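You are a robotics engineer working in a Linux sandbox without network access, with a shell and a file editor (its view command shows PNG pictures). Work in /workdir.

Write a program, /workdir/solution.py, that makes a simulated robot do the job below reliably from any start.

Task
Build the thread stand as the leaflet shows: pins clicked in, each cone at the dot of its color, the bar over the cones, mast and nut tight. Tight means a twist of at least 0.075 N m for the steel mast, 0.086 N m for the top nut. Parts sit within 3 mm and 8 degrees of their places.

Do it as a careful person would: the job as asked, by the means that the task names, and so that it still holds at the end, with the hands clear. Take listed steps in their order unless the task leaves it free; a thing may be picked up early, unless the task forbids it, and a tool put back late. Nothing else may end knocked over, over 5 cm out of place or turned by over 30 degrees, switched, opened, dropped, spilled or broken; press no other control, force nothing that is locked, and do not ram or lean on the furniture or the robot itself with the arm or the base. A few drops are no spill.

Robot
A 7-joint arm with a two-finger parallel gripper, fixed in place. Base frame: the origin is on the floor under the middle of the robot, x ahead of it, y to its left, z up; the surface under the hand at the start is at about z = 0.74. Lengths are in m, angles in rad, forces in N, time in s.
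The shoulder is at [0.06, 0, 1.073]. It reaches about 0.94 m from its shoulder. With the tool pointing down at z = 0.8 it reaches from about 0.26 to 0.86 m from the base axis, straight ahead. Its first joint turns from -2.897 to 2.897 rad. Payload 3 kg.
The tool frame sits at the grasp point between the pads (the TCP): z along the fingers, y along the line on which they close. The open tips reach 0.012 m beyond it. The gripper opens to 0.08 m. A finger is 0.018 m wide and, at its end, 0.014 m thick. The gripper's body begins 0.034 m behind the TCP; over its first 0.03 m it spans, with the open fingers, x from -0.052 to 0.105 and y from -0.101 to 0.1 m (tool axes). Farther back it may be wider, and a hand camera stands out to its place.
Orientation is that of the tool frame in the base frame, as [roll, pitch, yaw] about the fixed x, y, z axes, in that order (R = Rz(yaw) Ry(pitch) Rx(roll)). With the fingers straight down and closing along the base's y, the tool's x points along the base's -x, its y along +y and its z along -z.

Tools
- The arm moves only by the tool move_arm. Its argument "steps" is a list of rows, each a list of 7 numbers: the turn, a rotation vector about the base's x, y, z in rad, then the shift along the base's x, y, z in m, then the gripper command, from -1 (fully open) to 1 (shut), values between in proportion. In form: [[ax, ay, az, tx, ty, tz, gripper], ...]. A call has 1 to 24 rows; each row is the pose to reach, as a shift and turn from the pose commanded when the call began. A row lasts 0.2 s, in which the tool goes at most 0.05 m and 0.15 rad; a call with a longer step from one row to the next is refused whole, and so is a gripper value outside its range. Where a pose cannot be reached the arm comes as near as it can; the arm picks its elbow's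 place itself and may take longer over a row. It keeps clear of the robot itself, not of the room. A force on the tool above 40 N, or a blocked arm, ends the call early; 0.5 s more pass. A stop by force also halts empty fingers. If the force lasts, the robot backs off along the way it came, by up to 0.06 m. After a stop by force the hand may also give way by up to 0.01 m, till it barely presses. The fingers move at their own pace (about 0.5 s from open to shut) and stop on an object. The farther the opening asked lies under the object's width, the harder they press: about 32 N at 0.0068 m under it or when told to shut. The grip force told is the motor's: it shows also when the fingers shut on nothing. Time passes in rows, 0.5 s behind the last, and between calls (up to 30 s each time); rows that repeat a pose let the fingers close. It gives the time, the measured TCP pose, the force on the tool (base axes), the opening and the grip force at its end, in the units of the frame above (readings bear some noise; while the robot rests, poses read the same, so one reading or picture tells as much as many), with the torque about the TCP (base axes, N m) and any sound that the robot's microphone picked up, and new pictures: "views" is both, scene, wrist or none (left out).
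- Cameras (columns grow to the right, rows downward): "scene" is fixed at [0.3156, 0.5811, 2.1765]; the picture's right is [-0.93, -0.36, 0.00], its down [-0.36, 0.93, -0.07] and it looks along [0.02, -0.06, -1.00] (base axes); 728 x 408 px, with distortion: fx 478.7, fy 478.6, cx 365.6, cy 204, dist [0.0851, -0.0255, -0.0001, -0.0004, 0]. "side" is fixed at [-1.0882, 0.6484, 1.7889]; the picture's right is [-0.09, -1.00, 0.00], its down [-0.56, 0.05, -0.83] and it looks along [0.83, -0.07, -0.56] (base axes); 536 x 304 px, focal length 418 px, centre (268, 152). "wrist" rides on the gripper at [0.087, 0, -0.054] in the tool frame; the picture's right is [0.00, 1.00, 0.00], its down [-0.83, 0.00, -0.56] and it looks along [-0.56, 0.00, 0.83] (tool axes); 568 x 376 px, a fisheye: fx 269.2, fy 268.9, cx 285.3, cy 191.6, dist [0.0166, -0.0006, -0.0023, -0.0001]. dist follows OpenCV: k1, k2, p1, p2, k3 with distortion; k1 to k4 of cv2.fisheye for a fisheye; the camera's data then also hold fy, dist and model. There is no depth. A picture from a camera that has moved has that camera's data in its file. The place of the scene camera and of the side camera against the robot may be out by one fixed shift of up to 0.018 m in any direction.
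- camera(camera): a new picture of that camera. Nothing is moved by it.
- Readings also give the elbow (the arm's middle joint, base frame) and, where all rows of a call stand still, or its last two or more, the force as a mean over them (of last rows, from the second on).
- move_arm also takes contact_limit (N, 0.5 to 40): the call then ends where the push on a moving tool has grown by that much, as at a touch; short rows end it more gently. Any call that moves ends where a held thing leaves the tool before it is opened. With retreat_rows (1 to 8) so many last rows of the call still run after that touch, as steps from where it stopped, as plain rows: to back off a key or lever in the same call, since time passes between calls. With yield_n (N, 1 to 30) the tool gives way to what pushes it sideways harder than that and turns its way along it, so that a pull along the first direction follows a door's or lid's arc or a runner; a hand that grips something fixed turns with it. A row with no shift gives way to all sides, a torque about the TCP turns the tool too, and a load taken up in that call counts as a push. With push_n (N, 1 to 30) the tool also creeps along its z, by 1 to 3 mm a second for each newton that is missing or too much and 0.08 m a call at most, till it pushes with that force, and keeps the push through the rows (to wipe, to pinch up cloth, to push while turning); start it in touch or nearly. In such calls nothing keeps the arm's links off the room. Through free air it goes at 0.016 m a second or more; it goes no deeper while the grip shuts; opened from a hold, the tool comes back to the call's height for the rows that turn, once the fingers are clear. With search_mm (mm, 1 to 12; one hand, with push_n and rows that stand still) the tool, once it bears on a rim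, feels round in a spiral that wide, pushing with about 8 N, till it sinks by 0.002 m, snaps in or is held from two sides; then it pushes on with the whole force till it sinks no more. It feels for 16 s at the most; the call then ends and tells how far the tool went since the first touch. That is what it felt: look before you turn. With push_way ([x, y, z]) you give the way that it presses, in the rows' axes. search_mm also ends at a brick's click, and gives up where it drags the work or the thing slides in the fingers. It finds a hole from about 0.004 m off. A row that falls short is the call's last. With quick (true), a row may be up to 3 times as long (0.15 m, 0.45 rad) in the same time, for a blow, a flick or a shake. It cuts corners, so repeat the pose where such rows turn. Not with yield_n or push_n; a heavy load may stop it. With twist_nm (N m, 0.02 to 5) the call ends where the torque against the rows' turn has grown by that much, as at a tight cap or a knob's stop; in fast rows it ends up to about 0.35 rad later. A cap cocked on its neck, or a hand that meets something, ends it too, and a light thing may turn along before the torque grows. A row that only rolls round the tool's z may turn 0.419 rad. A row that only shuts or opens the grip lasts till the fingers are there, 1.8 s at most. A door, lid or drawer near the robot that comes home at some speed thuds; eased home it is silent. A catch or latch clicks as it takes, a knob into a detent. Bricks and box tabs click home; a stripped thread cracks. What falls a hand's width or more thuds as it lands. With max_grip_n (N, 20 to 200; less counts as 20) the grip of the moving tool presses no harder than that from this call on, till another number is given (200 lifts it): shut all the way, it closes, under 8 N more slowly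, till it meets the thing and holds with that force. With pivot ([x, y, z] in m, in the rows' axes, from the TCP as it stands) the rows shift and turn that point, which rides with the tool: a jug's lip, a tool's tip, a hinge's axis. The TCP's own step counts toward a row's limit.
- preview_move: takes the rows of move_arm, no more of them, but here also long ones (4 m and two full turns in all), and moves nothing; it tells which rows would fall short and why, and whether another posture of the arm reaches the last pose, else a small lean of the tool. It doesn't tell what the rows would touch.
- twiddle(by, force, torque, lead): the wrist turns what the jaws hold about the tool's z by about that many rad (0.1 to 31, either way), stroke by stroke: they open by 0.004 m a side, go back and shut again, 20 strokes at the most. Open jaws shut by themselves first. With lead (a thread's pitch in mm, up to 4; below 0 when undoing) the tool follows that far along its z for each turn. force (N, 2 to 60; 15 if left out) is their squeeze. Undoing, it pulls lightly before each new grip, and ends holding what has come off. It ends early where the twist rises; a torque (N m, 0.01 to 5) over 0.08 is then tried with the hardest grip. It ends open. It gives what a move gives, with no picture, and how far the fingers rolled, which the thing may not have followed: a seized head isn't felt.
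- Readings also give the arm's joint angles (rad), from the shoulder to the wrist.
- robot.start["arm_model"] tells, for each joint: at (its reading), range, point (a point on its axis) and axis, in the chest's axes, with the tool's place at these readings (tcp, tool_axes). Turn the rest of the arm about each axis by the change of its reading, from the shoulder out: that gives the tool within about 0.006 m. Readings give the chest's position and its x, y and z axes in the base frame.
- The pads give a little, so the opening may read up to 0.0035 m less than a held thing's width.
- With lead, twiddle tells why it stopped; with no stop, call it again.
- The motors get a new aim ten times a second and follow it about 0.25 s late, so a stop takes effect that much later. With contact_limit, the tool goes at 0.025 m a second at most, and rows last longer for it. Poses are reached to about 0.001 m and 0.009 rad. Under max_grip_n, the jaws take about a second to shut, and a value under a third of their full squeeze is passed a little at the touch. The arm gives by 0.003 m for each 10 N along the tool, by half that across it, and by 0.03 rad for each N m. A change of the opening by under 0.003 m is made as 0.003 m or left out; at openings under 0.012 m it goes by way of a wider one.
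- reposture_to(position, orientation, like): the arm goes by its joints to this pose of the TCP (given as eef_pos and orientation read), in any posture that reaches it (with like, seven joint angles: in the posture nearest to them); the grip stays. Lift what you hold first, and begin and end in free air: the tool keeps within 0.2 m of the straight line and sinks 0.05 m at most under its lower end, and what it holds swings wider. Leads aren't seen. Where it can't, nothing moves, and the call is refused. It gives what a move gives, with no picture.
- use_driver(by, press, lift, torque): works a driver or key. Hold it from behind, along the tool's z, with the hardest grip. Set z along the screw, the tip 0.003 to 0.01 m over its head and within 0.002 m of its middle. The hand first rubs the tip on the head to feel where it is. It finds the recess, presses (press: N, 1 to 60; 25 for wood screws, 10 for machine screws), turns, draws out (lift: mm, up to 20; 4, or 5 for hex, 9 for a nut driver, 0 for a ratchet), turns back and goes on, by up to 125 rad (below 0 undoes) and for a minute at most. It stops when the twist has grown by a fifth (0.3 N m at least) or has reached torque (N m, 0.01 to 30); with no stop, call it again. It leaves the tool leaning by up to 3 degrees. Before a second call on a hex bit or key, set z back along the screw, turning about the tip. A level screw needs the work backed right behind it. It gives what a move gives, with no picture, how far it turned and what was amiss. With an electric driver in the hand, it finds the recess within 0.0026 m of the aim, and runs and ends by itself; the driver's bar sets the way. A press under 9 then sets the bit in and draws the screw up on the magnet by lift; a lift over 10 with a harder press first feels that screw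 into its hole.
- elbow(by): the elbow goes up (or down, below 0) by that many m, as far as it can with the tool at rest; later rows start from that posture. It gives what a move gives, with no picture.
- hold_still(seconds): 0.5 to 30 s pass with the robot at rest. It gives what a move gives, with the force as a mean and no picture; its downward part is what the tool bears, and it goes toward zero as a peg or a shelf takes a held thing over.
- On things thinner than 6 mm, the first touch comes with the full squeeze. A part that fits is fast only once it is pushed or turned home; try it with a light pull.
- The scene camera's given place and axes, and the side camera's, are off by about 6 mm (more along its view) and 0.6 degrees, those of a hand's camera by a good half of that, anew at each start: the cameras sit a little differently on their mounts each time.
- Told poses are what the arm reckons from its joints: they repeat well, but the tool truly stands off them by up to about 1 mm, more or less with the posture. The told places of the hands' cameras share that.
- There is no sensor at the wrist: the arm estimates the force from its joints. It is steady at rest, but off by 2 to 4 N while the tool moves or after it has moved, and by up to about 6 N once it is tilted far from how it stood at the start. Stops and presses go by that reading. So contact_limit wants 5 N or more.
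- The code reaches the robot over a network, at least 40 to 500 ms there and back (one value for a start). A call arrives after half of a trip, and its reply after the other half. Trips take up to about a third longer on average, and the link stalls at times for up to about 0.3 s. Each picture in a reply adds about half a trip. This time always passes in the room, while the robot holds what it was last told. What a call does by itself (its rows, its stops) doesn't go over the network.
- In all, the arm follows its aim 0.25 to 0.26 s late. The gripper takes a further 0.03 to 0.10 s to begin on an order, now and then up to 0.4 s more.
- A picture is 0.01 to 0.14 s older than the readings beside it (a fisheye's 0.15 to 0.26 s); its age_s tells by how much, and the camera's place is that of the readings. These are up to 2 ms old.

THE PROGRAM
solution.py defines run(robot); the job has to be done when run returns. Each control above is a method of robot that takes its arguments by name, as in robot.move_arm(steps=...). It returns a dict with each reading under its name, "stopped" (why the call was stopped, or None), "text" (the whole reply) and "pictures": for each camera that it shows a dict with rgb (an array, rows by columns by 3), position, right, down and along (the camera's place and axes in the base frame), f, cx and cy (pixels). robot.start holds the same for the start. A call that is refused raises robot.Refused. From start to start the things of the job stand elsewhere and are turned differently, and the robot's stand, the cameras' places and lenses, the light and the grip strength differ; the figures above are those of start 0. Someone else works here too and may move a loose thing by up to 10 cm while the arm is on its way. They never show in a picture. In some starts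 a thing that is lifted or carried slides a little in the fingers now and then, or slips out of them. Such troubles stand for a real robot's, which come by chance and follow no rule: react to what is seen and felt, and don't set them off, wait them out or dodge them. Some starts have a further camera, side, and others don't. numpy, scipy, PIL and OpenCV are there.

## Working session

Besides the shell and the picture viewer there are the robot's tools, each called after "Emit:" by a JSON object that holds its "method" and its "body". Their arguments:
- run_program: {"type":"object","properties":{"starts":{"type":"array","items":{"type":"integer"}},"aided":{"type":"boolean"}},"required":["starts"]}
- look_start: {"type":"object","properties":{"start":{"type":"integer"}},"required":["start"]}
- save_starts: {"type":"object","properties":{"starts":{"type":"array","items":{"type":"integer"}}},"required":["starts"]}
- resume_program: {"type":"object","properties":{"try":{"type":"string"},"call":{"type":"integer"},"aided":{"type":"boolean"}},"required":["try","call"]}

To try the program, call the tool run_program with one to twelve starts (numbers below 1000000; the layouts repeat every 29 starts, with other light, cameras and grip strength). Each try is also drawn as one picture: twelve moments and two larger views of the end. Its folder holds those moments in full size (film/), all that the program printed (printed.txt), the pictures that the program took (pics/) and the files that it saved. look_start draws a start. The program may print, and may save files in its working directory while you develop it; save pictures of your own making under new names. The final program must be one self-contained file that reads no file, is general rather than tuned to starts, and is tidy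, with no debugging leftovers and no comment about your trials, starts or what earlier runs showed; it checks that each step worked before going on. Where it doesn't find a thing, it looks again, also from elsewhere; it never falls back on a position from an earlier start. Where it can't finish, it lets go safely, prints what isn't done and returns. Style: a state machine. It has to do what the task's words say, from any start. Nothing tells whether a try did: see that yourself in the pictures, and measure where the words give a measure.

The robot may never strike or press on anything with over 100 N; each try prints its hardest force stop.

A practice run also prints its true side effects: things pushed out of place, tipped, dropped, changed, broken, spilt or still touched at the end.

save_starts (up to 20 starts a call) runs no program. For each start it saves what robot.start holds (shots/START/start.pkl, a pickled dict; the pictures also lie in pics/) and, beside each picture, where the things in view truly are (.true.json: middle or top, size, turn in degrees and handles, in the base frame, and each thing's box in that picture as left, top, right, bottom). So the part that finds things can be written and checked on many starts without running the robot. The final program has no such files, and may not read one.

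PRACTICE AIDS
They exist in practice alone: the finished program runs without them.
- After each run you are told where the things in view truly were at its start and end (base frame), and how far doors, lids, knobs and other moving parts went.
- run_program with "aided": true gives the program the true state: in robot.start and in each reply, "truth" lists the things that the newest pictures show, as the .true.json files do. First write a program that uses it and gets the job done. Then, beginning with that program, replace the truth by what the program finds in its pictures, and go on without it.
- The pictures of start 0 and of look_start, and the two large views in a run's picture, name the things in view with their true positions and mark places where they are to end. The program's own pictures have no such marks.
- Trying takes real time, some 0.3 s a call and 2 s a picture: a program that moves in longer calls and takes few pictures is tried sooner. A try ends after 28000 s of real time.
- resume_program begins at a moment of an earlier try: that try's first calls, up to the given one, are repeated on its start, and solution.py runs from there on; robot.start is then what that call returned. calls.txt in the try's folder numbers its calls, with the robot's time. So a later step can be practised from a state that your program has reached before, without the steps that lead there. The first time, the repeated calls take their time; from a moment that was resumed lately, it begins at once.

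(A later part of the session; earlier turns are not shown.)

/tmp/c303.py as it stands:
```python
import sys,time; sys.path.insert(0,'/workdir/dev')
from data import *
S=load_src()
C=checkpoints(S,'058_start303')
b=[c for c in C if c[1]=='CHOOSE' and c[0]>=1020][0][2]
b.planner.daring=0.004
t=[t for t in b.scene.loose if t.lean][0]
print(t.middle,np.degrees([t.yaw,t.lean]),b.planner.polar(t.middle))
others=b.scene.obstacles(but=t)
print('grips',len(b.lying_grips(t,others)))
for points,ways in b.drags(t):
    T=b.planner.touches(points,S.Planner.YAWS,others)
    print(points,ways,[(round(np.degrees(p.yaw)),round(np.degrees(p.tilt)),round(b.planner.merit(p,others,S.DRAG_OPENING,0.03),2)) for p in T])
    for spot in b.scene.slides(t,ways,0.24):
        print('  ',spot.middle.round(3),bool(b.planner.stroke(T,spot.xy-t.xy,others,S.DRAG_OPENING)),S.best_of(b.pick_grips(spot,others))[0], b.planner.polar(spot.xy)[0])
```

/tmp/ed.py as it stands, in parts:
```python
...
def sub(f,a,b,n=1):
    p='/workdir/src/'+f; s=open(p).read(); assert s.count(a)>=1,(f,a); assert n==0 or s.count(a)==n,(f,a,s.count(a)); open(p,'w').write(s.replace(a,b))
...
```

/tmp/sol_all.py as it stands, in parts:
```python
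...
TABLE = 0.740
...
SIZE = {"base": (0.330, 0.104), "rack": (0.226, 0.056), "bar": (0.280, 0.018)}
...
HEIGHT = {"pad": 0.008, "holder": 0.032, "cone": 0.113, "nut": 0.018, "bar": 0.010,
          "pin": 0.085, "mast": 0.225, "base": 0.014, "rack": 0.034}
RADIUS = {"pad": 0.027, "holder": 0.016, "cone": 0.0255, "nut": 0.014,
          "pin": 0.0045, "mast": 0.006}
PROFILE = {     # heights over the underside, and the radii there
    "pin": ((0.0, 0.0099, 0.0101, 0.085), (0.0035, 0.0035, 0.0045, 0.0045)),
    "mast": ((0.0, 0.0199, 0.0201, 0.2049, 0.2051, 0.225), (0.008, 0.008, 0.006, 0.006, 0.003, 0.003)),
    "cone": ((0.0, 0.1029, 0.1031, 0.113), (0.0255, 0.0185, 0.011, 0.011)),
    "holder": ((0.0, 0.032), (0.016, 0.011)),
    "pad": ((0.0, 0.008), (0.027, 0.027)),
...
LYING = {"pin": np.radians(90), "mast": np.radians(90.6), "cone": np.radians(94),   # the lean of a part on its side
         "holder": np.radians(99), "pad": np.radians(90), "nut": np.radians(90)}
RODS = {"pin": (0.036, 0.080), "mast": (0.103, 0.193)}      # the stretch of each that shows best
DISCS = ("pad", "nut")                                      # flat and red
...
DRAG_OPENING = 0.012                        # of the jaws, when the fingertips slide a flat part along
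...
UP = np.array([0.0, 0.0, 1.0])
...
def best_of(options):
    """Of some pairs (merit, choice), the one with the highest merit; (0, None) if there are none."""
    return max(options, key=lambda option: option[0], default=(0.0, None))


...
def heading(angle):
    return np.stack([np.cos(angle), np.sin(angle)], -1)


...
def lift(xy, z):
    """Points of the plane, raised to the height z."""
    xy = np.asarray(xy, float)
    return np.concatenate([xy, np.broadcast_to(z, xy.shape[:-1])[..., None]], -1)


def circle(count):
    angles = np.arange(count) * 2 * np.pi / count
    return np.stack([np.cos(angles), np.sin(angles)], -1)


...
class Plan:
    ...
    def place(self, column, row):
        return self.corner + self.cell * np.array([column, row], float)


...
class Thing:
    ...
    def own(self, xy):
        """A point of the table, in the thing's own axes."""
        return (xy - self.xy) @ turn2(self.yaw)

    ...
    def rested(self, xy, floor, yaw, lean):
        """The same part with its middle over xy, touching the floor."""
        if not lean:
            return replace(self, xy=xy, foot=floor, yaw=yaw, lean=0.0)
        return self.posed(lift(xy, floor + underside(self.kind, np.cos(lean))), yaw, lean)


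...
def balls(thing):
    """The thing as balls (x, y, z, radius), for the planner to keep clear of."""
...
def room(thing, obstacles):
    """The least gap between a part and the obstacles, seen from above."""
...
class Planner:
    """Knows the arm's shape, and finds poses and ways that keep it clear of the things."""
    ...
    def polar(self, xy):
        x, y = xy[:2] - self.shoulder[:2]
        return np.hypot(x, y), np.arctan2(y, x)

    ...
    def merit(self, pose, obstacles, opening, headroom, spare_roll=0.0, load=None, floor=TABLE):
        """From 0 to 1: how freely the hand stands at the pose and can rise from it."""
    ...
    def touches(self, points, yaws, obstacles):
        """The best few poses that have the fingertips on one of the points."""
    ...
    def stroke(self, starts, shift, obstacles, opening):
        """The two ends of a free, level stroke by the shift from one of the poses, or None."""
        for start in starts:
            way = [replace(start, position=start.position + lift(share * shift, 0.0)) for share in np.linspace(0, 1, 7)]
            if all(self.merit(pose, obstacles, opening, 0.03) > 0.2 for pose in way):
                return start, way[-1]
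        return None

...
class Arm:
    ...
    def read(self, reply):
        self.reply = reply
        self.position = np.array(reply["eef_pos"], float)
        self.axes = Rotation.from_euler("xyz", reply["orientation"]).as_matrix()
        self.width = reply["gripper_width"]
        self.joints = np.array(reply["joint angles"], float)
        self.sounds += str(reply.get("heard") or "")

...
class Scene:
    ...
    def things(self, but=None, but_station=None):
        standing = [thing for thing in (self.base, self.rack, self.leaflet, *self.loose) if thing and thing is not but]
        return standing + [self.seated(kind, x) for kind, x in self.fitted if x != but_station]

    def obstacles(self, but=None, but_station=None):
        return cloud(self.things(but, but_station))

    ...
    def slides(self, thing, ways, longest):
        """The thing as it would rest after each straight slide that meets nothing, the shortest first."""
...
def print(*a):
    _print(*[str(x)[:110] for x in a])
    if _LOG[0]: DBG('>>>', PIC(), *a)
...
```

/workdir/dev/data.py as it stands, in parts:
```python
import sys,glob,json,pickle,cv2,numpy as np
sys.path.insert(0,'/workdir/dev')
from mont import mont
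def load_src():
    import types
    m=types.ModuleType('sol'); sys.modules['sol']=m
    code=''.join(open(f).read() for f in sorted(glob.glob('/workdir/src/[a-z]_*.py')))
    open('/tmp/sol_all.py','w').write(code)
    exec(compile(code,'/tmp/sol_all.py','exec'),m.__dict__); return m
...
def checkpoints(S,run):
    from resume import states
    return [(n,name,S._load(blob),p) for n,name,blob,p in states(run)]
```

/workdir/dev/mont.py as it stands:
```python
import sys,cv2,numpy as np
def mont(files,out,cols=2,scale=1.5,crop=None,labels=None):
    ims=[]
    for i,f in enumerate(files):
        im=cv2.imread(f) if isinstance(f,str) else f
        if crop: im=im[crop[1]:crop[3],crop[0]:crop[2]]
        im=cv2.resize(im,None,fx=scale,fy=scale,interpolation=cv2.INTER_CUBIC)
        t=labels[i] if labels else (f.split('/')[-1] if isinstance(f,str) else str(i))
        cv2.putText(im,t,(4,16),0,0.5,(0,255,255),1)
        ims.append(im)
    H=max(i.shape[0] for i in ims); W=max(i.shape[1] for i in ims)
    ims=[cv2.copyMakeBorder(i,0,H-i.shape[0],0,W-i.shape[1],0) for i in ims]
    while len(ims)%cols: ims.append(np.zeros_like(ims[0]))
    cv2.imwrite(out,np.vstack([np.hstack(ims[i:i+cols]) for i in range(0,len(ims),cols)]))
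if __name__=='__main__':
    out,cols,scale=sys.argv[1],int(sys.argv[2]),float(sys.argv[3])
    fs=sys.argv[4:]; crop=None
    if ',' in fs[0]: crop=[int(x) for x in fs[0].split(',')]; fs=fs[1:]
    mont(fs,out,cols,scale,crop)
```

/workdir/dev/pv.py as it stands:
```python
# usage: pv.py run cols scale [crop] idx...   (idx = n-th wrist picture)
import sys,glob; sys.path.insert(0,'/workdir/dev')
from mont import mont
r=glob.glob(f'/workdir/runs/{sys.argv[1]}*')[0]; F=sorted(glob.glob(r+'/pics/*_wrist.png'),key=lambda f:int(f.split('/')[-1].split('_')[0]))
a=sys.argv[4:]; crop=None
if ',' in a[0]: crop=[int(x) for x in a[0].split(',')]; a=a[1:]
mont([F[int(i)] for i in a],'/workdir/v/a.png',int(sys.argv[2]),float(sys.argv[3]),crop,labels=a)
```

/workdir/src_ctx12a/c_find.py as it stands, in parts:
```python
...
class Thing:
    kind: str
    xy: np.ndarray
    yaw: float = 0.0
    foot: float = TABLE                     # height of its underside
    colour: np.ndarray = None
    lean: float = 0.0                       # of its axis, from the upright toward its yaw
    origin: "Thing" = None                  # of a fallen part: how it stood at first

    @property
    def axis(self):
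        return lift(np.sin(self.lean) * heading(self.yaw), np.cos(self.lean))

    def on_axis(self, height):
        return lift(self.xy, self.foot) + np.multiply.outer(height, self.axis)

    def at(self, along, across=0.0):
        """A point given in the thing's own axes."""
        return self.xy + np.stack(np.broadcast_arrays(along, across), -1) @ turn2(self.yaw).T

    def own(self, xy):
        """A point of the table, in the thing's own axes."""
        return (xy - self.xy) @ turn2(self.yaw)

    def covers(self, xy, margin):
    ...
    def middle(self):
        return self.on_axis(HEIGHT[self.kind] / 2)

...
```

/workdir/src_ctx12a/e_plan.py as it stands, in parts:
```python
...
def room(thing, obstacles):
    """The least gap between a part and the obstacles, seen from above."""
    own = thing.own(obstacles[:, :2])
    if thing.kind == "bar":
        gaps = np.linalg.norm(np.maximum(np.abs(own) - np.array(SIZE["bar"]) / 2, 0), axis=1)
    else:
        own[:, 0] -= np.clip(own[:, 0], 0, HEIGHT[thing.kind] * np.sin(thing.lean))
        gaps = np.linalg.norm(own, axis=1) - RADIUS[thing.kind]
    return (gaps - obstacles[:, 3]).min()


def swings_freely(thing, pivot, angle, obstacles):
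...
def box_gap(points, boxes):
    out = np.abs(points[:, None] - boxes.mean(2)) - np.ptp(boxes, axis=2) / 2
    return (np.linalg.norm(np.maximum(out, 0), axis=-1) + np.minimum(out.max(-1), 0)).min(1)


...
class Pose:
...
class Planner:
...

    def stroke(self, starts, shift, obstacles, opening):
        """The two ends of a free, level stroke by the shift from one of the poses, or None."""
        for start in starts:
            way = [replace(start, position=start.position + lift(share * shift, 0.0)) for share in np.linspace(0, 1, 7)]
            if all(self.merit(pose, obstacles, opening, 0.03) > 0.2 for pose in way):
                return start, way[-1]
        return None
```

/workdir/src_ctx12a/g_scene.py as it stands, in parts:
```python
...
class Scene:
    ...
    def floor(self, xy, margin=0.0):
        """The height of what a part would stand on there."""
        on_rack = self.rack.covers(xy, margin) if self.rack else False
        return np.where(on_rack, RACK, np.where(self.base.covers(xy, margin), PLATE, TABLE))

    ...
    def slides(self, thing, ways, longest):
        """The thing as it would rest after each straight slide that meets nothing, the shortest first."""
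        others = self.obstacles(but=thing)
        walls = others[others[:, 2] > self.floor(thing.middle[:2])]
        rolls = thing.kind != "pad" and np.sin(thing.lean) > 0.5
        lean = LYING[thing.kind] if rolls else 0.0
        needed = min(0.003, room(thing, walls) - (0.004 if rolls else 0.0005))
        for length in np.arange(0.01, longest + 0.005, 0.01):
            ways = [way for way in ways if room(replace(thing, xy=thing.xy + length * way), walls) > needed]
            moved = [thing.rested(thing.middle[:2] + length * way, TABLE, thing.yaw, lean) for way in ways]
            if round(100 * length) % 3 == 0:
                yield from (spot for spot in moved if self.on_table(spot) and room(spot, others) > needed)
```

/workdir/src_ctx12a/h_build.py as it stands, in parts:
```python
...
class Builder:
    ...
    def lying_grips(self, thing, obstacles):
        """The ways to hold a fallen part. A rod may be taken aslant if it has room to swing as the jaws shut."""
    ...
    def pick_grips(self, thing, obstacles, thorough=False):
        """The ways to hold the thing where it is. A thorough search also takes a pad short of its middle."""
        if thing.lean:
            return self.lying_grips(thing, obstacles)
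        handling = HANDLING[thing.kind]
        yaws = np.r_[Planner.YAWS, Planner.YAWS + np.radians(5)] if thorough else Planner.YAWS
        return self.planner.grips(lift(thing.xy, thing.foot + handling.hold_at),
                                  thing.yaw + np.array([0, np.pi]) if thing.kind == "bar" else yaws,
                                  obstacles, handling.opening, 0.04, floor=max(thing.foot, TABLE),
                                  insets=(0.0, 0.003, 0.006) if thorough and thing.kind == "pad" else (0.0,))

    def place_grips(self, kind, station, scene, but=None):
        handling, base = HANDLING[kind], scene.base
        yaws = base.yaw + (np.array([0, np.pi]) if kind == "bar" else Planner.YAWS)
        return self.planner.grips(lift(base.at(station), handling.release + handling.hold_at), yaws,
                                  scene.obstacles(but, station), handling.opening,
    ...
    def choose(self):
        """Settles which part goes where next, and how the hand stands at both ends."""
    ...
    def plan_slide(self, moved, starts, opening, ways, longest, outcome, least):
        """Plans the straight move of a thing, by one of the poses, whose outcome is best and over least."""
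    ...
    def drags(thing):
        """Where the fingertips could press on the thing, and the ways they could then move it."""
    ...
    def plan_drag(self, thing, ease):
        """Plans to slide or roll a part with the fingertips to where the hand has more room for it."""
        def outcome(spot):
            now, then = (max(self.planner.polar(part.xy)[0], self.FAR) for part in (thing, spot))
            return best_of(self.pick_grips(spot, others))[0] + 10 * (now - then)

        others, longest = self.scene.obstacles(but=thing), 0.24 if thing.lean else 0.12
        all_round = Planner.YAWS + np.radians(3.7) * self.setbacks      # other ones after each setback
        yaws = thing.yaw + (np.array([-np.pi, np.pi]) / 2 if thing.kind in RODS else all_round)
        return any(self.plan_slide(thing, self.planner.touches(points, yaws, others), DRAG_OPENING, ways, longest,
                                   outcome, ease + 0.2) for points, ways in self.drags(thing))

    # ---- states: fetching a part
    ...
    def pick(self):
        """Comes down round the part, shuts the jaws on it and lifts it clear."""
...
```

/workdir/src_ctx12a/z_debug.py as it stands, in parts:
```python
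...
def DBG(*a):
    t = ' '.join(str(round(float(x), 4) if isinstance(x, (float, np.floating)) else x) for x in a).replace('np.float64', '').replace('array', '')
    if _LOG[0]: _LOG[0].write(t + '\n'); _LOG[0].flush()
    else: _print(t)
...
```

```bash
cd /workdir && python3 - <<'E'
import sys; sys.path.insert(0,'/workdir/dev')
from ed import sub
sub('c_find.py','''    @property
    def rims(self):
        """Points round both ends of a round part."""
        heights, radii = PROFILE[self.kind]
        across = lift(heading(self.yaw + np.pi / 2), 0.0)
        ring = circle(16) @ np.array([across, np.cross(self.axis, across)])
        return np.concatenate([self.on_axis(heights[end]) + radii[end] * ring for end in (0, -2, -1)])
''','''    def ring(self, height, radius, count):
        """Points round the axis of a round part."""
        across = lift(heading(self.yaw + np.pi / 2), 0.0)
        return self.on_axis(height) + radius * circle(count) @ np.array([across, np.cross(self.axis, across)])

    @property
    def rims(self):
        """Points round both its ends."""
        heights, radii = PROFILE[self.kind]
        return np.concatenate([self.ring(heights[end], radii[end], 16) for end in (0, -2, -1)])
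''')
sub('h_build.py','''        if thing.lean:
            if np.sin(thing.lean) < 0.7:
                return [([thing.middle + HEIGHT[thing.kind] / 2 * UP], circle(16))] * (thing.kind in DISCS)
            *centre, radius = balls(thing)[len(balls(thing)) // 2]
            crest = lift([centre[:2]], min(centre[2] + radius, thing.top))
            along, across = (heading(thing.yaw + turn + np.array([0.0, np.pi])) for turn in (0.0, np.pi / 2))
            rolls = [(crest - radius * lift(0.5 * way, 0.13), [way]) for way in across if thing.kind not in RODS]
            return [(crest, along)] + rolls
        if thing.kind == "pad":
            rings = (0.008 * circle(8), 0.016 * circle(8), 0.022 * circle(24))
            return [(lift(thing.xy + ring, thing.top), circle(16)) for ring in rings]
        return [(lift([thing.xy], thing.top), circle(16))] if thing.kind in ("bar", "nut") else []
''','''        if np.sin(thing.lean) > 0.7:
            *centre, radius = balls(thing)[len(balls(thing)) // 2]
            crest = lift([centre[:2]], min(centre[2] + radius, thing.top))
            along, across = (heading(thing.yaw + turn + np.array([0.0, np.pi])) for turn in (0.0, np.pi / 2))
            rolls = [(crest - radius * lift(0.5 * way, 0.13), [way]) for way in across if thing.kind not in RODS]
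            return [(crest, along)] + rolls
        if thing.kind == "pad":
            return [(thing.ring(HEIGHT["pad"], *ring), circle(16)) for ring in ((0.008, 8), (0.016, 8), (0.022, 24))]
        return [([thing.middle + HEIGHT[thing.kind] / 2 * UP], circle(16))] if thing.kind in ("bar", "nut") else []
''')
E
cat > /tmp/c400b.py <<'E'
import sys,time; sys.path.insert(0,'/workdir/dev')
from data import *
S=load_src()
b=checkpoints(S,'059_start400')[0][2]
t=[t for t in b.scene.loose if t.lean][0]
print(t.middle,np.degrees([t.yaw,t.lean]),b.planner.polar(t.middle))
others=b.scene.obstacles(but=t)
print('grips',len(b.lying_grips(t,others)))
for points,ways in b.drags(t):
    T=b.planner.touches(points,S.Planner.YAWS,others)
    print([(p.position.round(3).tolist(),round(np.degrees(p.yaw)),round(np.degrees(p.tilt)),round(b.planner.merit(p,others,S.DRAG_OPENING,0.03),2)) for p in T[:5]])
    for spot in b.scene.slides(t,ways,0.24):
        print('  ',spot.middle.round(3).tolist(),bool(b.planner.stroke(T,spot.xy-t.xy,others,S.DRAG_OPENING)),S.best_of(b.pick_grips(spot,others))[0] if T else '')
try: print(b.choose())
except S.Setback as e: print(e)
E
time python3 /tmp/c400b.py | sed 's/np.float64//g'
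```

```text
[0.59 0.26 0.77] [313.04  17.13] ((0.5920636931865829), (0.4485816466691008))
grips 0
[]
   [0.624, 0.257, 0.744] False 
   [0.621, 0.268, 0.744] False 
   [0.572, 0.236, 0.744] False 
   [0.594, 0.227, 0.744] False 
   [0.621, 0.245, 0.744] False 
   [0.649, 0.28, 0.744] False 
   [0.636, 0.299, 0.744] False 
   [0.551, 0.214, 0.744] False 
   [0.617, 0.201, 0.744] False 
   [0.684, 0.257, 0.744] False 
   [0.677, 0.291, 0.744] False 
   [0.657, 0.32, 0.744] False 
   [0.559, 0.174, 0.744] False 
   [0.594, 0.167, 0.744] False 
   [0.628, 0.174, 0.744] False 
   [0.677, 0.222, 0.744] False 
   [0.714, 0.257, 0.744] False 
   [0.704, 0.303, 0.744] False 
   [0.678, 0.342, 0.744] False 
   [0.548, 0.146, 0.744] False 
   [0.594, 0.137, 0.744] False 
   [0.64, 0.146, 0.744] False 
   [0.704, 0.211, 0.744] False 
   [0.744, 0.257, 0.744] False 
   [0.7, 0.363, 0.744] False 
   [0.536, 0.118, 0.744] False 
   [0.594, 0.107, 0.744] False 
   [0.651, 0.118, 0.744] False 
   [0.732, 0.199, 0.744] False 
   [0.774, 0.257, 0.744] False 
   [0.721, 0.384, 0.744] False 
   [0.525, 0.091, 0.744] False 
   [0.594, 0.077, 0.744] False 
   [0.662, 0.091, 0.744] False 
   [0.76, 0.188, 0.744] False 
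   [0.804, 0.257, 0.744] False 
   [0.513, 0.063, 0.744] False 
   [0.674, 0.063, 0.744] False 
   [0.788, 0.176, 0.744] False 
   [0.834, 0.257, 0.744] False 
   [0.685, 0.035, 0.744] False 
   [0.815, 0.165, 0.744] False 
[]
   [0.624, 0.257, 0.744] False 
   [0.621, 0.268, 0.744] False 
   [0.572, 0.236, 0.744] False 
   [0.594, 0.227, 0.744] False 
   [0.621, 0.245, 0.744] False 
   [0.649, 0.28, 0.744] False 
   [0.636, 0.299, 0.744] False 
   [0.551, 0.214, 0.744] False 
   [0.617, 0.201, 0.744] False 
   [0.684, 0.257, 0.744] False 
   [0.677, 0.291, 0.744] False 
   [0.657, 0.32, 0.744] False 
   [0.559, 0.174, 0.744] False 
   [0.594, 0.167, 0.744] False 
   [0.628, 0.174, 0.744] False 
   [0.677, 0.222, 0.744] False 
   [0.714, 0.257, 0.744] False 
   [0.704, 0.303, 0.744] False 
   [0.678, 0.342, 0.744] False 
   [0.548, 0.146, 0.744] False 
   [0.594, 0.137, 0.744] False 
   [0.64, 0.146, 0.744] False 
   [0.704, 0.211, 0.744] False 
   [0.744, 0.257, 0.744] False 
   [0.7, 0.363, 0.744] False 
   [0.536, 0.118, 0.744] False 
   [0.594, 0.107, 0.744] False 
   [0.651, 0.118, 0.744] False 
   [0.732, 0.199, 0.744] False 
   [0.774, 0.257, 0.744] False 
   [0.721, 0.384, 0.744] False 
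   [0.525, 0.091, 0.744] False 
   [0.594, 0.077, 0.744] False 
   [0.662, 0.091, 0.744] False 
   [0.76, 0.188, 0.744] False 
   [0.804, 0.257, 0.744] False 
   [0.513, 0.063, 0.744] False 
   [0.674, 0.063, 0.744] False 
   [0.788, 0.176, 0.744] False 
   [0.834, 0.257, 0.744] False 
   [0.685, 0.035, 0.744] False 
   [0.815, 0.165, 0.744] False 
[([0.588, 0.235, 0.779], 150, 0, (0.34)), ([0.583, 0.238, 0.781], 150, 0, (0.32)), ([0.59, 0.233, 0.781], 150, -4, (0.31)), ([0.612, 0.266, 0.784], 30, -30, (0.31)), ([0.578, 0.236, 0.785], 270, -55, (0.35))]
   [0.624, 0.257, 0.744] False 0.0
   [0.621, 0.268, 0.744] False 0.0
   [0.572, 0.236, 0.744] True 0.0
   [0.594, 0.227, 0.744] True 0.0
   [0.621, 0.245, 0.744] True 0.0
   [0.649, 0.28, 0.744] False 0.0
   [0.636, 0.299, 0.744] False 0.0
   [0.551, 0.214, 0.744] True 0.0
   [0.617, 0.201, 0.744] False 0.0
   [0.684, 0.257, 0.744] False 0.0
   [0.677, 0.291, 0.744] False 0.0
   [0.657, 0.32, 0.744] False 0.0
   [0.559, 0.174, 0.744] False 0.46469799130397543
   [0.594, 0.167, 0.744] False 0.3406764000321628
   [0.628, 0.174, 0.744] False 0.39672545463949027
   [0.677, 0.222, 0.744] False 0.0
   [0.714, 0.257, 0.744] False 0.3082265237243331
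   [0.704, 0.303, 0.744] False 0.0
   [0.678, 0.342, 0.744] False 0.0
   [0.548, 0.146, 0.744] False 0.7077749085477388
   [0.594, 0.137, 0.744] False 0.7040523700384829
   [0.64, 0.146, 0.744] False 0.7272303976446526
   [0.704, 0.211, 0.744] False 0.7843165290802173
   [0.744, 0.257, 0.744] False 0.2500097377210068
   [0.7, 0.363, 0.744] False 0.0
   [0.536, 0.118, 0.744] False 0.6781047917767025
   [0.594, 0.107, 0.744] False 0.0
   [0.651, 0.118, 0.744] False 0.37735500195807825
   [0.732, 0.199, 0.744] False 0.8867991277730205
   [0.774, 0.257, 0.744] False 0.5078627818109676
   [0.721, 0.384, 0.744] False 0.0
   [0.525, 0.091, 0.744] False 0.7466718519308986
   [0.594, 0.077, 0.744] False 0.0
   [0.662, 0.091, 0.744] False 0.0
   [0.76, 0.188, 0.744] False 0.8731327484824366
   [0.804, 0.257, 0.744] False 0.8268457544926184
   [0.513, 0.063, 0.744] False 0.8210915042094012
   [0.674, 0.063, 0.744] False 0.0
   [0.788, 0.176, 0.744] False 0.5159479522156039
   [0.834, 0.257, 0.744] False 0.6178121660536133
   [0.685, 0.035, 0.744] False 0.0
   [0.815, 0.165, 0.744] False 0.0
no pad is to be seen
real	3m30.683s
user	3m30.415s
sys	0m0.422s
```

```bash
cd /workdir && python3 - <<'E'
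import sys; sys.path.insert(0,'/workdir/dev')
from ed import sub
sub('g_scene.py','''            moved = [thing.rested(thing.middle[:2] + length * way, TABLE, thing.yaw, lean) for way in ways]
''','''            ends = [thing.middle[:2] + length * way for way in ways]
            moved = [thing.rested(xy, self.floor(xy), thing.yaw, lean) for xy in ends]
''')
sub('e_plan.py','''    def stroke(self, starts''','''    def leeway(self, point, obstacles):
        """From 0 to 1: from how many sides the hand gets to the point."""
        return np.mean([self.merit(Pose(point, yaw, tilt), obstacles, DRAG_OPENING, 0.03)
                        for yaw, tilt in itertools.product(self.YAWS[::2], self.TILTS[::2])])

    def stroke(self, starts''')
sub('h_build.py','''        """Plans to slide or roll a part with the fingertips to where the hand has more room for it."""
        def outcome(spot):
            now, then = (max(self.planner.polar(part.xy)[0], self.FAR) for part in (thing, spot))
            return best_of(self.pick_grips(spot, others))[0] + 10 * (now - then)

''','''        """Plans to slide or roll a part with the fingertips to where it is easier to take.

        If no single stroke frees a part that is hemmed in, it is worked toward the open stroke by stroke.
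        """
        def outcome(spot):
            now, then = (max(self.planner.polar(part.xy)[0], self.FAR) for part in (thing, spot))
            return best_of(self.pick_grips(spot, others))[0] + 10 * (now - then)

        def leeway(spot):
            return self.planner.leeway(lift(spot.middle[:2], thing.top + 0.012), others)

''')
sub('h_build.py','''        return any(self.plan_slide(thing, self.planner.touches(points, yaws, others), DRAG_OPENING, ways, longest,
                                   outcome, ease + 0.2) for points, ways in self.drags(thing))
''','''        aims = [(outcome, ease + 0.2)] + [(leeway, leeway(thing) + 0.01)] * (not ease and self.setbacks > 1)
        return any(self.plan_slide(thing, self.planner.touches(points, yaws, others), DRAG_OPENING, ways, longest, *aim)
                   for aim in aims for points, ways in self.drags(thing))
''')
E
cat > /tmp/ch.py <<'E'
import sys,time; sys.path.insert(0,'/workdir/dev')
from data import *
S=load_src()
b=[c for c in checkpoints(S,sys.argv[1]) if c[1]=='CHOOSE' and c[0]>=int(sys.argv[2])][0][2]
for k in range(5):
    t0=time.time()
    try: st=b.choose(); print(st,round(time.time()-t0),'s',flush=True)
    except S.Setback as e: print(e,round(time.time()-t0),'s',flush=True); b.setbacks+=1; continue
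    if st.name!='DRAG': break
    t=b.job.thing; xy=t.middle[:2]+(b.job.place.position-b.job.pick.position)[:2]
    rolls=t.kind!='pad' and np.sin(t.lean)>0.5
    b.scene.loose.remove(t); b.scene.loose.append(t.rested(xy,b.scene.floor(xy),t.yaw,S.LYING[t.kind]*rolls)); b.setbacks+=1; print(' ->',xy)
E
(python3 /tmp/ch.py 059_start400 0 > /tmp/o1 2>&1 &  python3 /tmp/ch.py 058_start303 950 > /tmp/o2 2>&1; wait); cat /tmp/o1 /tmp/o2
```

```text
== pad None from [0.59 0.26] r 0.59 tilt -55/-55 lean 17 merit -0.04 rel -115 -> -112 [0.54 0.19]
State.DRAG 180 s
 -> [0.55 0.21]
== pad None from [0.55 0.21] r 0.54 tilt -8/-8 lean 0 merit -0.88 rel 41 -> 33 [0.46 0.24]
State.DRAG 38 s
 -> [0.47 0.25]
== pad 0.125 from [0.47 0.25] r 0.48 tilt -8/-8 lean 0 merit 0.66 rel 9 -> 151 
State.INSPECT 3 s
no cone is to be seen 5 s
no cone is to be seen 6 s
== cone None from [0.83 0.32] r 0.84 tilt -45/-45 lean 94 merit -0.05 rel -144 -> -148 [0.78 0.36]
State.DRAG 6 s
 -> [0.77 0.35]
== cone None from [0.81 0.3 ] r 0.81 tilt 26/26 lean 94 merit -0.07 rel 50 -> 48 [0.79 0.33]
State.DRAG 9 s
 -> [0.79 0.33]
no cone is to be seen 11 s
```

```bash
cd /workdir && cat > /tmp/c303c.py <<'E'
exec(open('/tmp/c303.py').read().split("print('grips'")[0])
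for y in np.arange(0.39,0.18,-0.03):
    print('%.2f'%y,' '.join('%.3f'%b.planner.leeway(np.array([x,y,t.top+0.012]),others) for x in np.arange(0.70,0.86,0.03)))
b.scene.loose.remove(t); t=t.rested(np.array([0.79,0.33]),S.TABLE,t.yaw,t.lean); b.scene.loose.append(t)
for points,ways in b.drags(t):
    T=b.planner.touches(points,S.Planner.YAWS,others)
    print(ways,len(T))
    for spot in b.scene.slides(t,ways,0.24):
        print('  ',spot.middle.round(3),bool(b.planner.stroke(T,spot.xy-t.xy,others,S.DRAG_OPENING)),S.best_of(b.pick_grips(spot,others))[0], b.planner.leeway(S.lift(spot.middle[:2],t.top+0.012),others))
E
python3 /tmp/c303c.py
```

```text
[0.8  0.37 0.76] [126.24  94.  ] (np.float64(0.8236796055504281), np.float64(0.46302832037664954))
0.39 0.018 0.000 0.021 0.011 0.000 0.000
0.36 0.053 0.059 0.036 0.038 0.012 0.000
0.33 0.062 0.118 0.091 0.082 0.018 0.004
0.30 0.182 0.332 0.267 0.140 0.024 0.001
0.27 0.398 0.416 0.275 0.197 0.062 0.001
0.24 0.517 0.413 0.309 0.158 0.047 0.000
0.21 0.567 0.462 0.323 0.153 0.007 0.000
0.18 0.539 0.441 0.288 0.202 0.083 0.015
[[-0.59  0.81]
 [ 0.59 -0.81]] 16
   [0.77 0.35 0.76] True 0.0 0.05013681968689787
   [0.76 0.38 0.76] True 0.0 0.027034001315210127
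   [0.74 0.4  0.76] False 0.0 0.005873230677725038
   [0.72 0.43 0.76] False 0.0 0.0
   [0.7  0.45 0.76] False 0.0 0.0
[array([-0.81, -0.59])] 12
[array([0.81, 0.59])] 16
```

```bash
cd /workdir && python3 - <<'E'
import sys; sys.path.insert(0,'/workdir/dev')
from ed import sub
sub('e_plan.py','''    own = thing.own(obstacles[:, :2])
    if thing.kind == "bar":
        gaps = np.linalg.norm(np.maximum(np.abs(own) - np.array(SIZE["bar"]) / 2, 0), axis=1)
    else:
        own[:, 0] -= np.clip(own[:, 0], 0, HEIGHT[thing.kind] * np.sin(thing.lean))
        gaps = np.linalg.norm(own, axis=1) - RADIUS[thing.kind]
    return (gaps - obstacles[:, 3]).min()
''','''    if thing.kind == "bar":
        rounding, half = 0.0, np.array(SIZE["bar"]) / 2
    else:
        rounding = RADIUS[thing.kind] * abs(np.cos(thing.lean))
        half = HEIGHT[thing.kind] * np.sin(thing.lean) / 2, RADIUS[thing.kind] - rounding
    gaps = box_gap(thing.own(obstacles[:, :2]) - thing.own(thing.middle[:2]), np.outer(half, [-1, 1])[None])
    return (gaps - rounding - obstacles[:, 3]).min()
''')
sub('h_build.py','''        aims = [(outcome, ease + 0.2)] + [(leeway, leeway(thing) + 0.01)] * (not ease and self.setbacks > 1)
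        return any(self.plan_slide(thing, self.planner.touches(points, yaws, others), DRAG_OPENING, ways, longest, *aim)
                   for aim in aims for points, ways in self.drags(thing))
''','''        tried = []
        for points, ways in self.drags(thing):
            tried.append((self.planner.touches(points, yaws, others), DRAG_OPENING, ways, longest))
            if self.plan_slide(thing, *tried[-1], outcome, ease + 0.2):
                return True
        hemmed_in = not ease and self.setbacks > 1
        return hemmed_in and any(self.plan_slide(thing, *drag, leeway, leeway(thing) + 0.01) for drag in tried)
''')
E
(python3 /tmp/ch.py 059_start400 0 > /tmp/o1 2>&1 &  python3 /tmp/ch.py 058_start303 1020 > /tmp/o2 2>&1; wait); cat /tmp/o1 /tmp/o2
```

```text
== pad None from [0.59 0.26] r 0.59 tilt -55/-55 lean 17 merit -0.04 rel -115 -> -112 [0.54 0.19]
State.DRAG 88 s
 -> [0.55 0.21]
== pad None from [0.55 0.21] r 0.54 tilt -8/-8 lean 0 merit -0.88 rel 41 -> 33 [0.46 0.24]
State.DRAG 33 s
 -> [0.47 0.25]
== pad 0.125 from [0.47 0.25] r 0.48 tilt -8/-8 lean 0 merit 0.66 rel 9 -> 151 
State.INSPECT 2 s
== cone None from [0.83 0.32] r 0.84 tilt -45/-45 lean 94 merit -0.05 rel -145 -> -149 [0.78 0.36]
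State.DRAG 4 s
 -> [0.77 0.35]
== cone None from [0.81 0.3 ] r 0.81 tilt 26/26 lean 94 merit -0.08 rel 49 -> 47 [0.79 0.33]
State.DRAG 8 s
 -> [0.79 0.33]
no cone is to be seen 8 s
no cone is to be seen 7 s
no cone is to be seen 6 s
```

```bash
cd /workdir && sed -i 's/^for y in np.arange(0.39,0.18,-0.03):/for y in ():/' /tmp/c303c.py && cat >> /tmp/c303c.py <<'E'
for o in b.scene.things(but=t):
    r=[round(S.room(S.replace(t,xy=t.xy+l*np.array(w)),S.balls(o)),3) for w in ([-0.81,-0.59],[0.59,-0.81]) for l in (0,0.01,0.02,0.03)]
    if min(r)<0.03: print(o.kind,o.xy,np.array(r)*1000)
E
python3 /tmp/c303c.py
```

```text
[0.8  0.37 0.76] [126.24  94.  ] (np.float64(0.8236796055504281), np.float64(0.46302832037664954))
[[-0.59  0.81]
 [ 0.59 -0.81]] 16
   [0.77 0.35 0.76] True 0.0 0.05013681968689787
   [0.81 0.31 0.76] True 0.0 0.04653855558011499
   [0.76 0.38 0.76] True 0.0 0.027034001315210127
   [0.74 0.4  0.76] False 0.0 0.005873230677725038
   [0.72 0.43 0.76] False 0.0 0.0
   [0.7  0.45 0.76] False 0.0 0.0
[array([-0.81, -0.59])] 12
[array([0.81, 0.59])] 16
base [0.58 0.4 ] [25. 15.  5. -5. 25. 25. 25. 25.]
leaflet [0.71 0.5 ] [ 7. 17. 27. 37.  7.  8.  8.  9.]
cone [0.86 0.22] [44. 44. 44. 44. 44. 33. 23. 13.]
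pad [0.67 0.32] [57. 47. 37. 27. 57. 58. 60. 64.]
```

```bash
cd /workdir && python3 - <<'E'
import sys; sys.path.insert(0,'/workdir/dev')
from ed import sub
sub('e_plan.py','''    if thing.kind == "bar":
        rounding, half = 0.0, np.array(SIZE["bar"]) / 2
    else:
        rounding = RADIUS[thing.kind] * abs(np.cos(thing.lean))
        half = HEIGHT[thing.kind] * np.sin(thing.lean) / 2, RADIUS[thing.kind] - rounding
    gaps = box_gap(thing.own(obstacles[:, :2]) - thing.own(thing.middle[:2]), np.outer(half, [-1, 1])[None])
''','''    kind, own = thing.kind, thing.own(obstacles[:, :2])
    if kind == "bar":
        rounding, half = 0.0, np.array(SIZE[kind]) / 2
    else:
        own[:, 1] = np.abs(own[:, 1]) + RADIUS[kind] - np.interp(own[:, 0] * np.sin(thing.lean), *PROFILE[kind])
        rounding = RADIUS[kind] * abs(np.cos(thing.lean))
        half = HEIGHT[kind] * np.sin(thing.lean) / 2, RADIUS[kind] - rounding
    gaps = box_gap(own - thing.own(thing.middle[:2]), np.outer(half, [-1, 1])[None])
''')
sub('h_build.py','''        hemmed_in = not ease and self.setbacks > 1
        return hemmed_in and any(self.plan_slide(thing, *drag, leeway, leeway(thing) + 0.01) for drag in tried)
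''','''        if ease or self.setbacks < 2:
            return False
        least = leeway(thing) * (1.4 - 0.1 * self.setbacks)     # in the end, a step back may lead out of a dead end
        return any(self.plan_slide(thing, *drag, leeway, least) for drag in tried)
''')
E
sed -i 's/range(5)/range(8)/' /tmp/ch.py; python3 /tmp/ch.py 058_start303 1020
```

```text
== cone None from [0.83 0.32] r 0.84 tilt -45/-45 lean 94 merit -0.05 rel -145 -> -149 [0.78 0.36]
State.DRAG 5 s
 -> [0.77 0.35]
== cone None from [0.81 0.3 ] r 0.81 tilt 26/26 lean 94 merit -0.08 rel 49 -> 47 [0.79 0.33]
State.DRAG 5 s
 -> [0.79 0.33]
no cone is to be seen 6 s
no cone is to be seen 7 s
no cone is to be seen 8 s
== cone None from [0.82 0.28] r 0.81 tilt 16/16 lean 94 merit -0.06 rel 46 -> 39 [0.77 0.36]
State.DRAG 8 s
 -> [0.77 0.35]
== cone None from [0.81 0.3 ] r 0.81 tilt 26/26 lean 94 merit -0.09 rel 47 -> 45 [0.79 0.33]
State.DRAG 9 s
 -> [0.79 0.33]
== cone None from [0.82 0.28] r 0.81 tilt 20/20 lean 94 merit -0.06 rel 53 -> 47 [0.77 0.36]
State.DRAG 9 s
 -> [0.77 0.35]
```

```bash
cd /workdir && python3 - <<'E'
import sys; sys.path.insert(0,'/workdir/dev')
from ed import sub
sub('g_scene.py','''            if round(100 * length) % 3 == 0:
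''','''            if round(100 * length) % (2 if length < 0.065 else 3) == 0:
''')
E
python3 /tmp/ch.py 058_start303 1020; python3 dev/resume.py 059_start400 378 CHOOSE until=640
```

```text
== cone None from [0.83 0.32] r 0.84 tilt -45/-45 lean 94 merit -0.04 rel -145 -> -149 [0.77 0.35]
State.DRAG 5 s
 -> [0.76 0.34]
== cone None from [0.8 0.3] r 0.80 tilt 16/16 lean 94 merit -0.11 rel 59 -> 57 [0.79 0.32]
State.DRAG 11 s
 -> [0.79 0.31]
== cone None from [0.82 0.27] r 0.81 tilt -12/-12 lean 94 merit -0.11 rel 165 -> 160 [0.78 0.33]
State.DRAG 10 s
 -> [0.78 0.33]
== cone None from [0.81 0.28] r 0.80 tilt 20/20 lean 94 merit -0.13 rel 48 -> 45 [0.79 0.32]
State.DRAG 10 s
 -> [0.79 0.31]
== cone None from [0.82 0.27] r 0.81 tilt -12/-12 lean 94 merit -0.13 rel 163 -> 158 [0.78 0.33]
State.DRAG 8 s
 -> [0.78 0.33]
== cone None from [0.81 0.28] r 0.80 tilt 12/12 lean 94 merit -0.13 rel 55 -> 52 [0.79 0.32]
State.DRAG 11 s
 -> [0.79 0.31]
== cone None from [0.82 0.27] r 0.81 tilt -12/-12 lean 94 merit -0.13 rel 160 -> 155 [0.78 0.33]
State.DRAG 10 s
 -> [0.78 0.33]
== cone None from [0.81 0.28] r 0.80 tilt 16/16 lean 94 merit -0.13 rel 53 -> 50 [0.79 0.32]
State.DRAG 10 s
 -> [0.79 0.31]
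2754 solution.py
resume at call 378 CHOOSE
```

Emit:
{"method": "resume_program", "body": {"try": "059_start400", "call": 378}}

```text
start 400: the program ran to its end; ended at 2286 s after 262 calls; force stops 1, the hardest at 40 N; side effects: ts pad is still touched; picture: runs/061_start400/film.png
truly, at the start (base frame, m): thread stand base middle [0.533, 0.32, 0.754], turned -46.0 degrees; felt pad middle [0.242, 0.585, 0.744], turned 54.0 degrees; cone holder middle [0.378, 0.333, 0.756], turned -125.0 degrees; yellow thread cone middle [0.865, 0.033, 0.796], turned 28.0 degrees; felt pad middle [0.295, 0.481, 0.744], turned -57.0 degrees; cone holder middle [0.657, 0.401, 0.756], turned 28.0 degrees; green thread cone middle [0.706, 0.09, 0.796], turned -25.0 degrees; felt pad middle [0.167, 0.509, 0.744], turned -71.0 degrees; cone holder middle [0.64, -0.085, 0.756], turned 135.0 degrees; red thread cone middle [0.611, 0.047, 0.796], turned 145.0 degrees; felt pad middle [0.251, 0.416, 0.744], turned -46.0 degrees; cone holder middle [0.527, 0.18, 0.756], turned 134.0 degrees; blue thread cone middle [0.737, 0.315, 0.796], turned -169.0 degrees; thread guide bar middle [0.343, 0.247, 0.745], turned 135.0 degrees; spool pin middle [0.426, 0.525, 0.788], turned -59.0 degrees; spool pin middle [0.404, 0.561, 0.788], turned -59.0 degrees
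truly, at the end (base frame, m): thread stand base middle [0.533, 0.32, 0.754], turned -46.0 degrees; felt pad middle [0.571, 0.28, 0.758], turned 118.0 degrees; cone holder middle [0.378, 0.333, 0.756], turned -125.0 degrees; yellow thread cone middle [0.865, 0.033, 0.796], turned 28.0 degrees; felt pad middle [0.495, 0.36, 0.758], turned -23.0 degrees; cone holder middle [0.657, 0.401, 0.756], turned 28.0 degrees; green thread cone middle [0.706, 0.09, 0.796], turned -25.0 degrees; felt pad middle [0.447, 0.411, 0.758], turned -88.0 degrees; cone holder middle [0.64, -0.085, 0.756], turned 135.0 degrees; red thread cone middle [0.611, 0.047, 0.796], turned 145.0 degrees; felt pad middle [0.577, 0.237, 0.763], turned -116.0 degrees; cone holder middle [0.523, 0.173, 0.756], turned 134.0 degrees; blue thread cone middle [0.737, 0.315, 0.796], turned -169.0 degrees; thread guide bar middle [0.343, 0.247, 0.745], turned 135.0 degrees; spool pin middle [0.571, 0.28, 0.787], turned 16.0 degrees; spool pin middle [0.447, 0.411, 0.787], turned -75.0 degrees
```

```bash
cd /workdir; grep -v "unwi\|unwo\|^survey" runs/061_start400/debug.txt | cut -c1-250
```

```text
== pad None from [0.59 0.26] r 0.59 tilt -55/-55 lean 17 merit -0.04 rel -115 -> -112 [0.54 0.19]
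   ** short c379/p0 [ -92.15 -208.27  -33.4 ] [-0.06  0.42 -0.36] 21 time_s: 1265.1 eef_pos: [0.6813, 0.219, 1.1202] orientation: [2.585, -0.71, 2.487] ft_force: [0.3, -0.7, -0.2] moment: [0.25, 0.12, 0.04] gripper_widt
  touch [ 0.85 -0.42 -4.88] [1.5, -2.3, 0.4] stopped in row 10: the force on the tool changed by as much as was asked; the commanded pose now lies on the row's line, as far along as the tool got
  press [ 0.95 -0.62 -5.88] [0.6, -1.8, 1.8]
  dragged [ 0.78 -0.43 -7.48] None [1.6, -1.6, 0.4] c392/p3
  seek pad [((0.51), [0.594, 0.253, 0.767]), ((0.51), [0.594, 0.253, 0.766]), ((0.33), [0.609, 0.265, 0.782])]
  refit 0.4213 ([0.5946, 0.2533, 0.768], ([-61.46,  27.41]))
  close c443/p41
== pad None from [0.59 0.26] r 0.59 tilt 0/0 lean 27 merit -0.56 rel 134 -> 143 [0.56 0.15]
  touch [0.46 0.37 2.17] [0.4, -2.8, 3.6] stopped in row 7: the force on the tool changed by as much as was asked; the commanded pose now lies on the row's line, as far along as the tool got
  press [0.66 0.47 1.57] [0.0, -2.3, 4.0]
  dragged [-0.07 -0.46 -0.13] None [1.1, -2.1, 0.3] c451/p44
  seek pad [((0.66), [0.592, 0.243, 0.765]), ((0.66), [0.593, 0.243, 0.765]), ((0.42), [0.584, 0.235, 0.782])]
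  refit 0.5447 ([0.5923, 0.2428, 0.7667], ([125.69, 158.24]))
  close c503/p83
== pad None from [0.59 0.24] r 0.58 tilt -45/-45 lean 22 merit -0.58 rel -124 -> -121 [0.54 0.19]
  touch [ 0.09 -0.55 -4.43] [2.5, -0.5, -0.7] stopped in row 10: the force on the tool passed its limit at 40 N (the readings are from after the stop); the commanded pose is now the measured one
  press [-0.01 -0.65 -5.83] [3.3, 0.3, 1.4]
  dragged [ 0.86 -0.22 -6.83] None [2.2, 0.7, -1.3] c514/p86
  seek pad [((0.65), [0.591, 0.242, 0.765]), ((0.65), [0.591, 0.242, 0.765]), ((0.41), [0.582, 0.238, 0.782])]
  refit 0.546 ([0.591, 0.2421, 0.7661], ([130.53, 158.54]))
  close c567/p126
== pad None from [0.59 0.24] r 0.58 tilt -55/-55 lean 21 merit -0.81 rel -116 -> -115 [0.48 0.18]
  touch [-0.3   0.03 -3.9 ] [3.1, -2.0, -0.7] stopped in row 9: the force on the tool changed by as much as was asked; the commanded pose now lies on the row's line, as far along as the tool got
  press [-0.   -0.27 -4.9 ] [3.1, -2.9, 2.1]
  dragged [-0.29  0.56 -5.9 ] None [3.3, -1.9, 0.1] c579/p129
  seek pad [((0.66), [0.578, 0.236, 0.764]), ((0.66), [0.578, 0.236, 0.764]), ((0.42), [0.572, 0.227, 0.78])]
  refit 0.5629 ([0.5774, 0.2372, 0.7655], ([122.95, 165.75]))
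  close c631/p167
== pad None from [0.58 0.24] r 0.57 tilt -50/-50 lean 14 merit -0.77 rel -120 -> -118 [0.52 0.2 ]
```

```bash
cd /workdir && python3 dev/pv.py 061_start400 3 1 1 2 42 43 84 85 127 128 164
```

```text
(no output)
```

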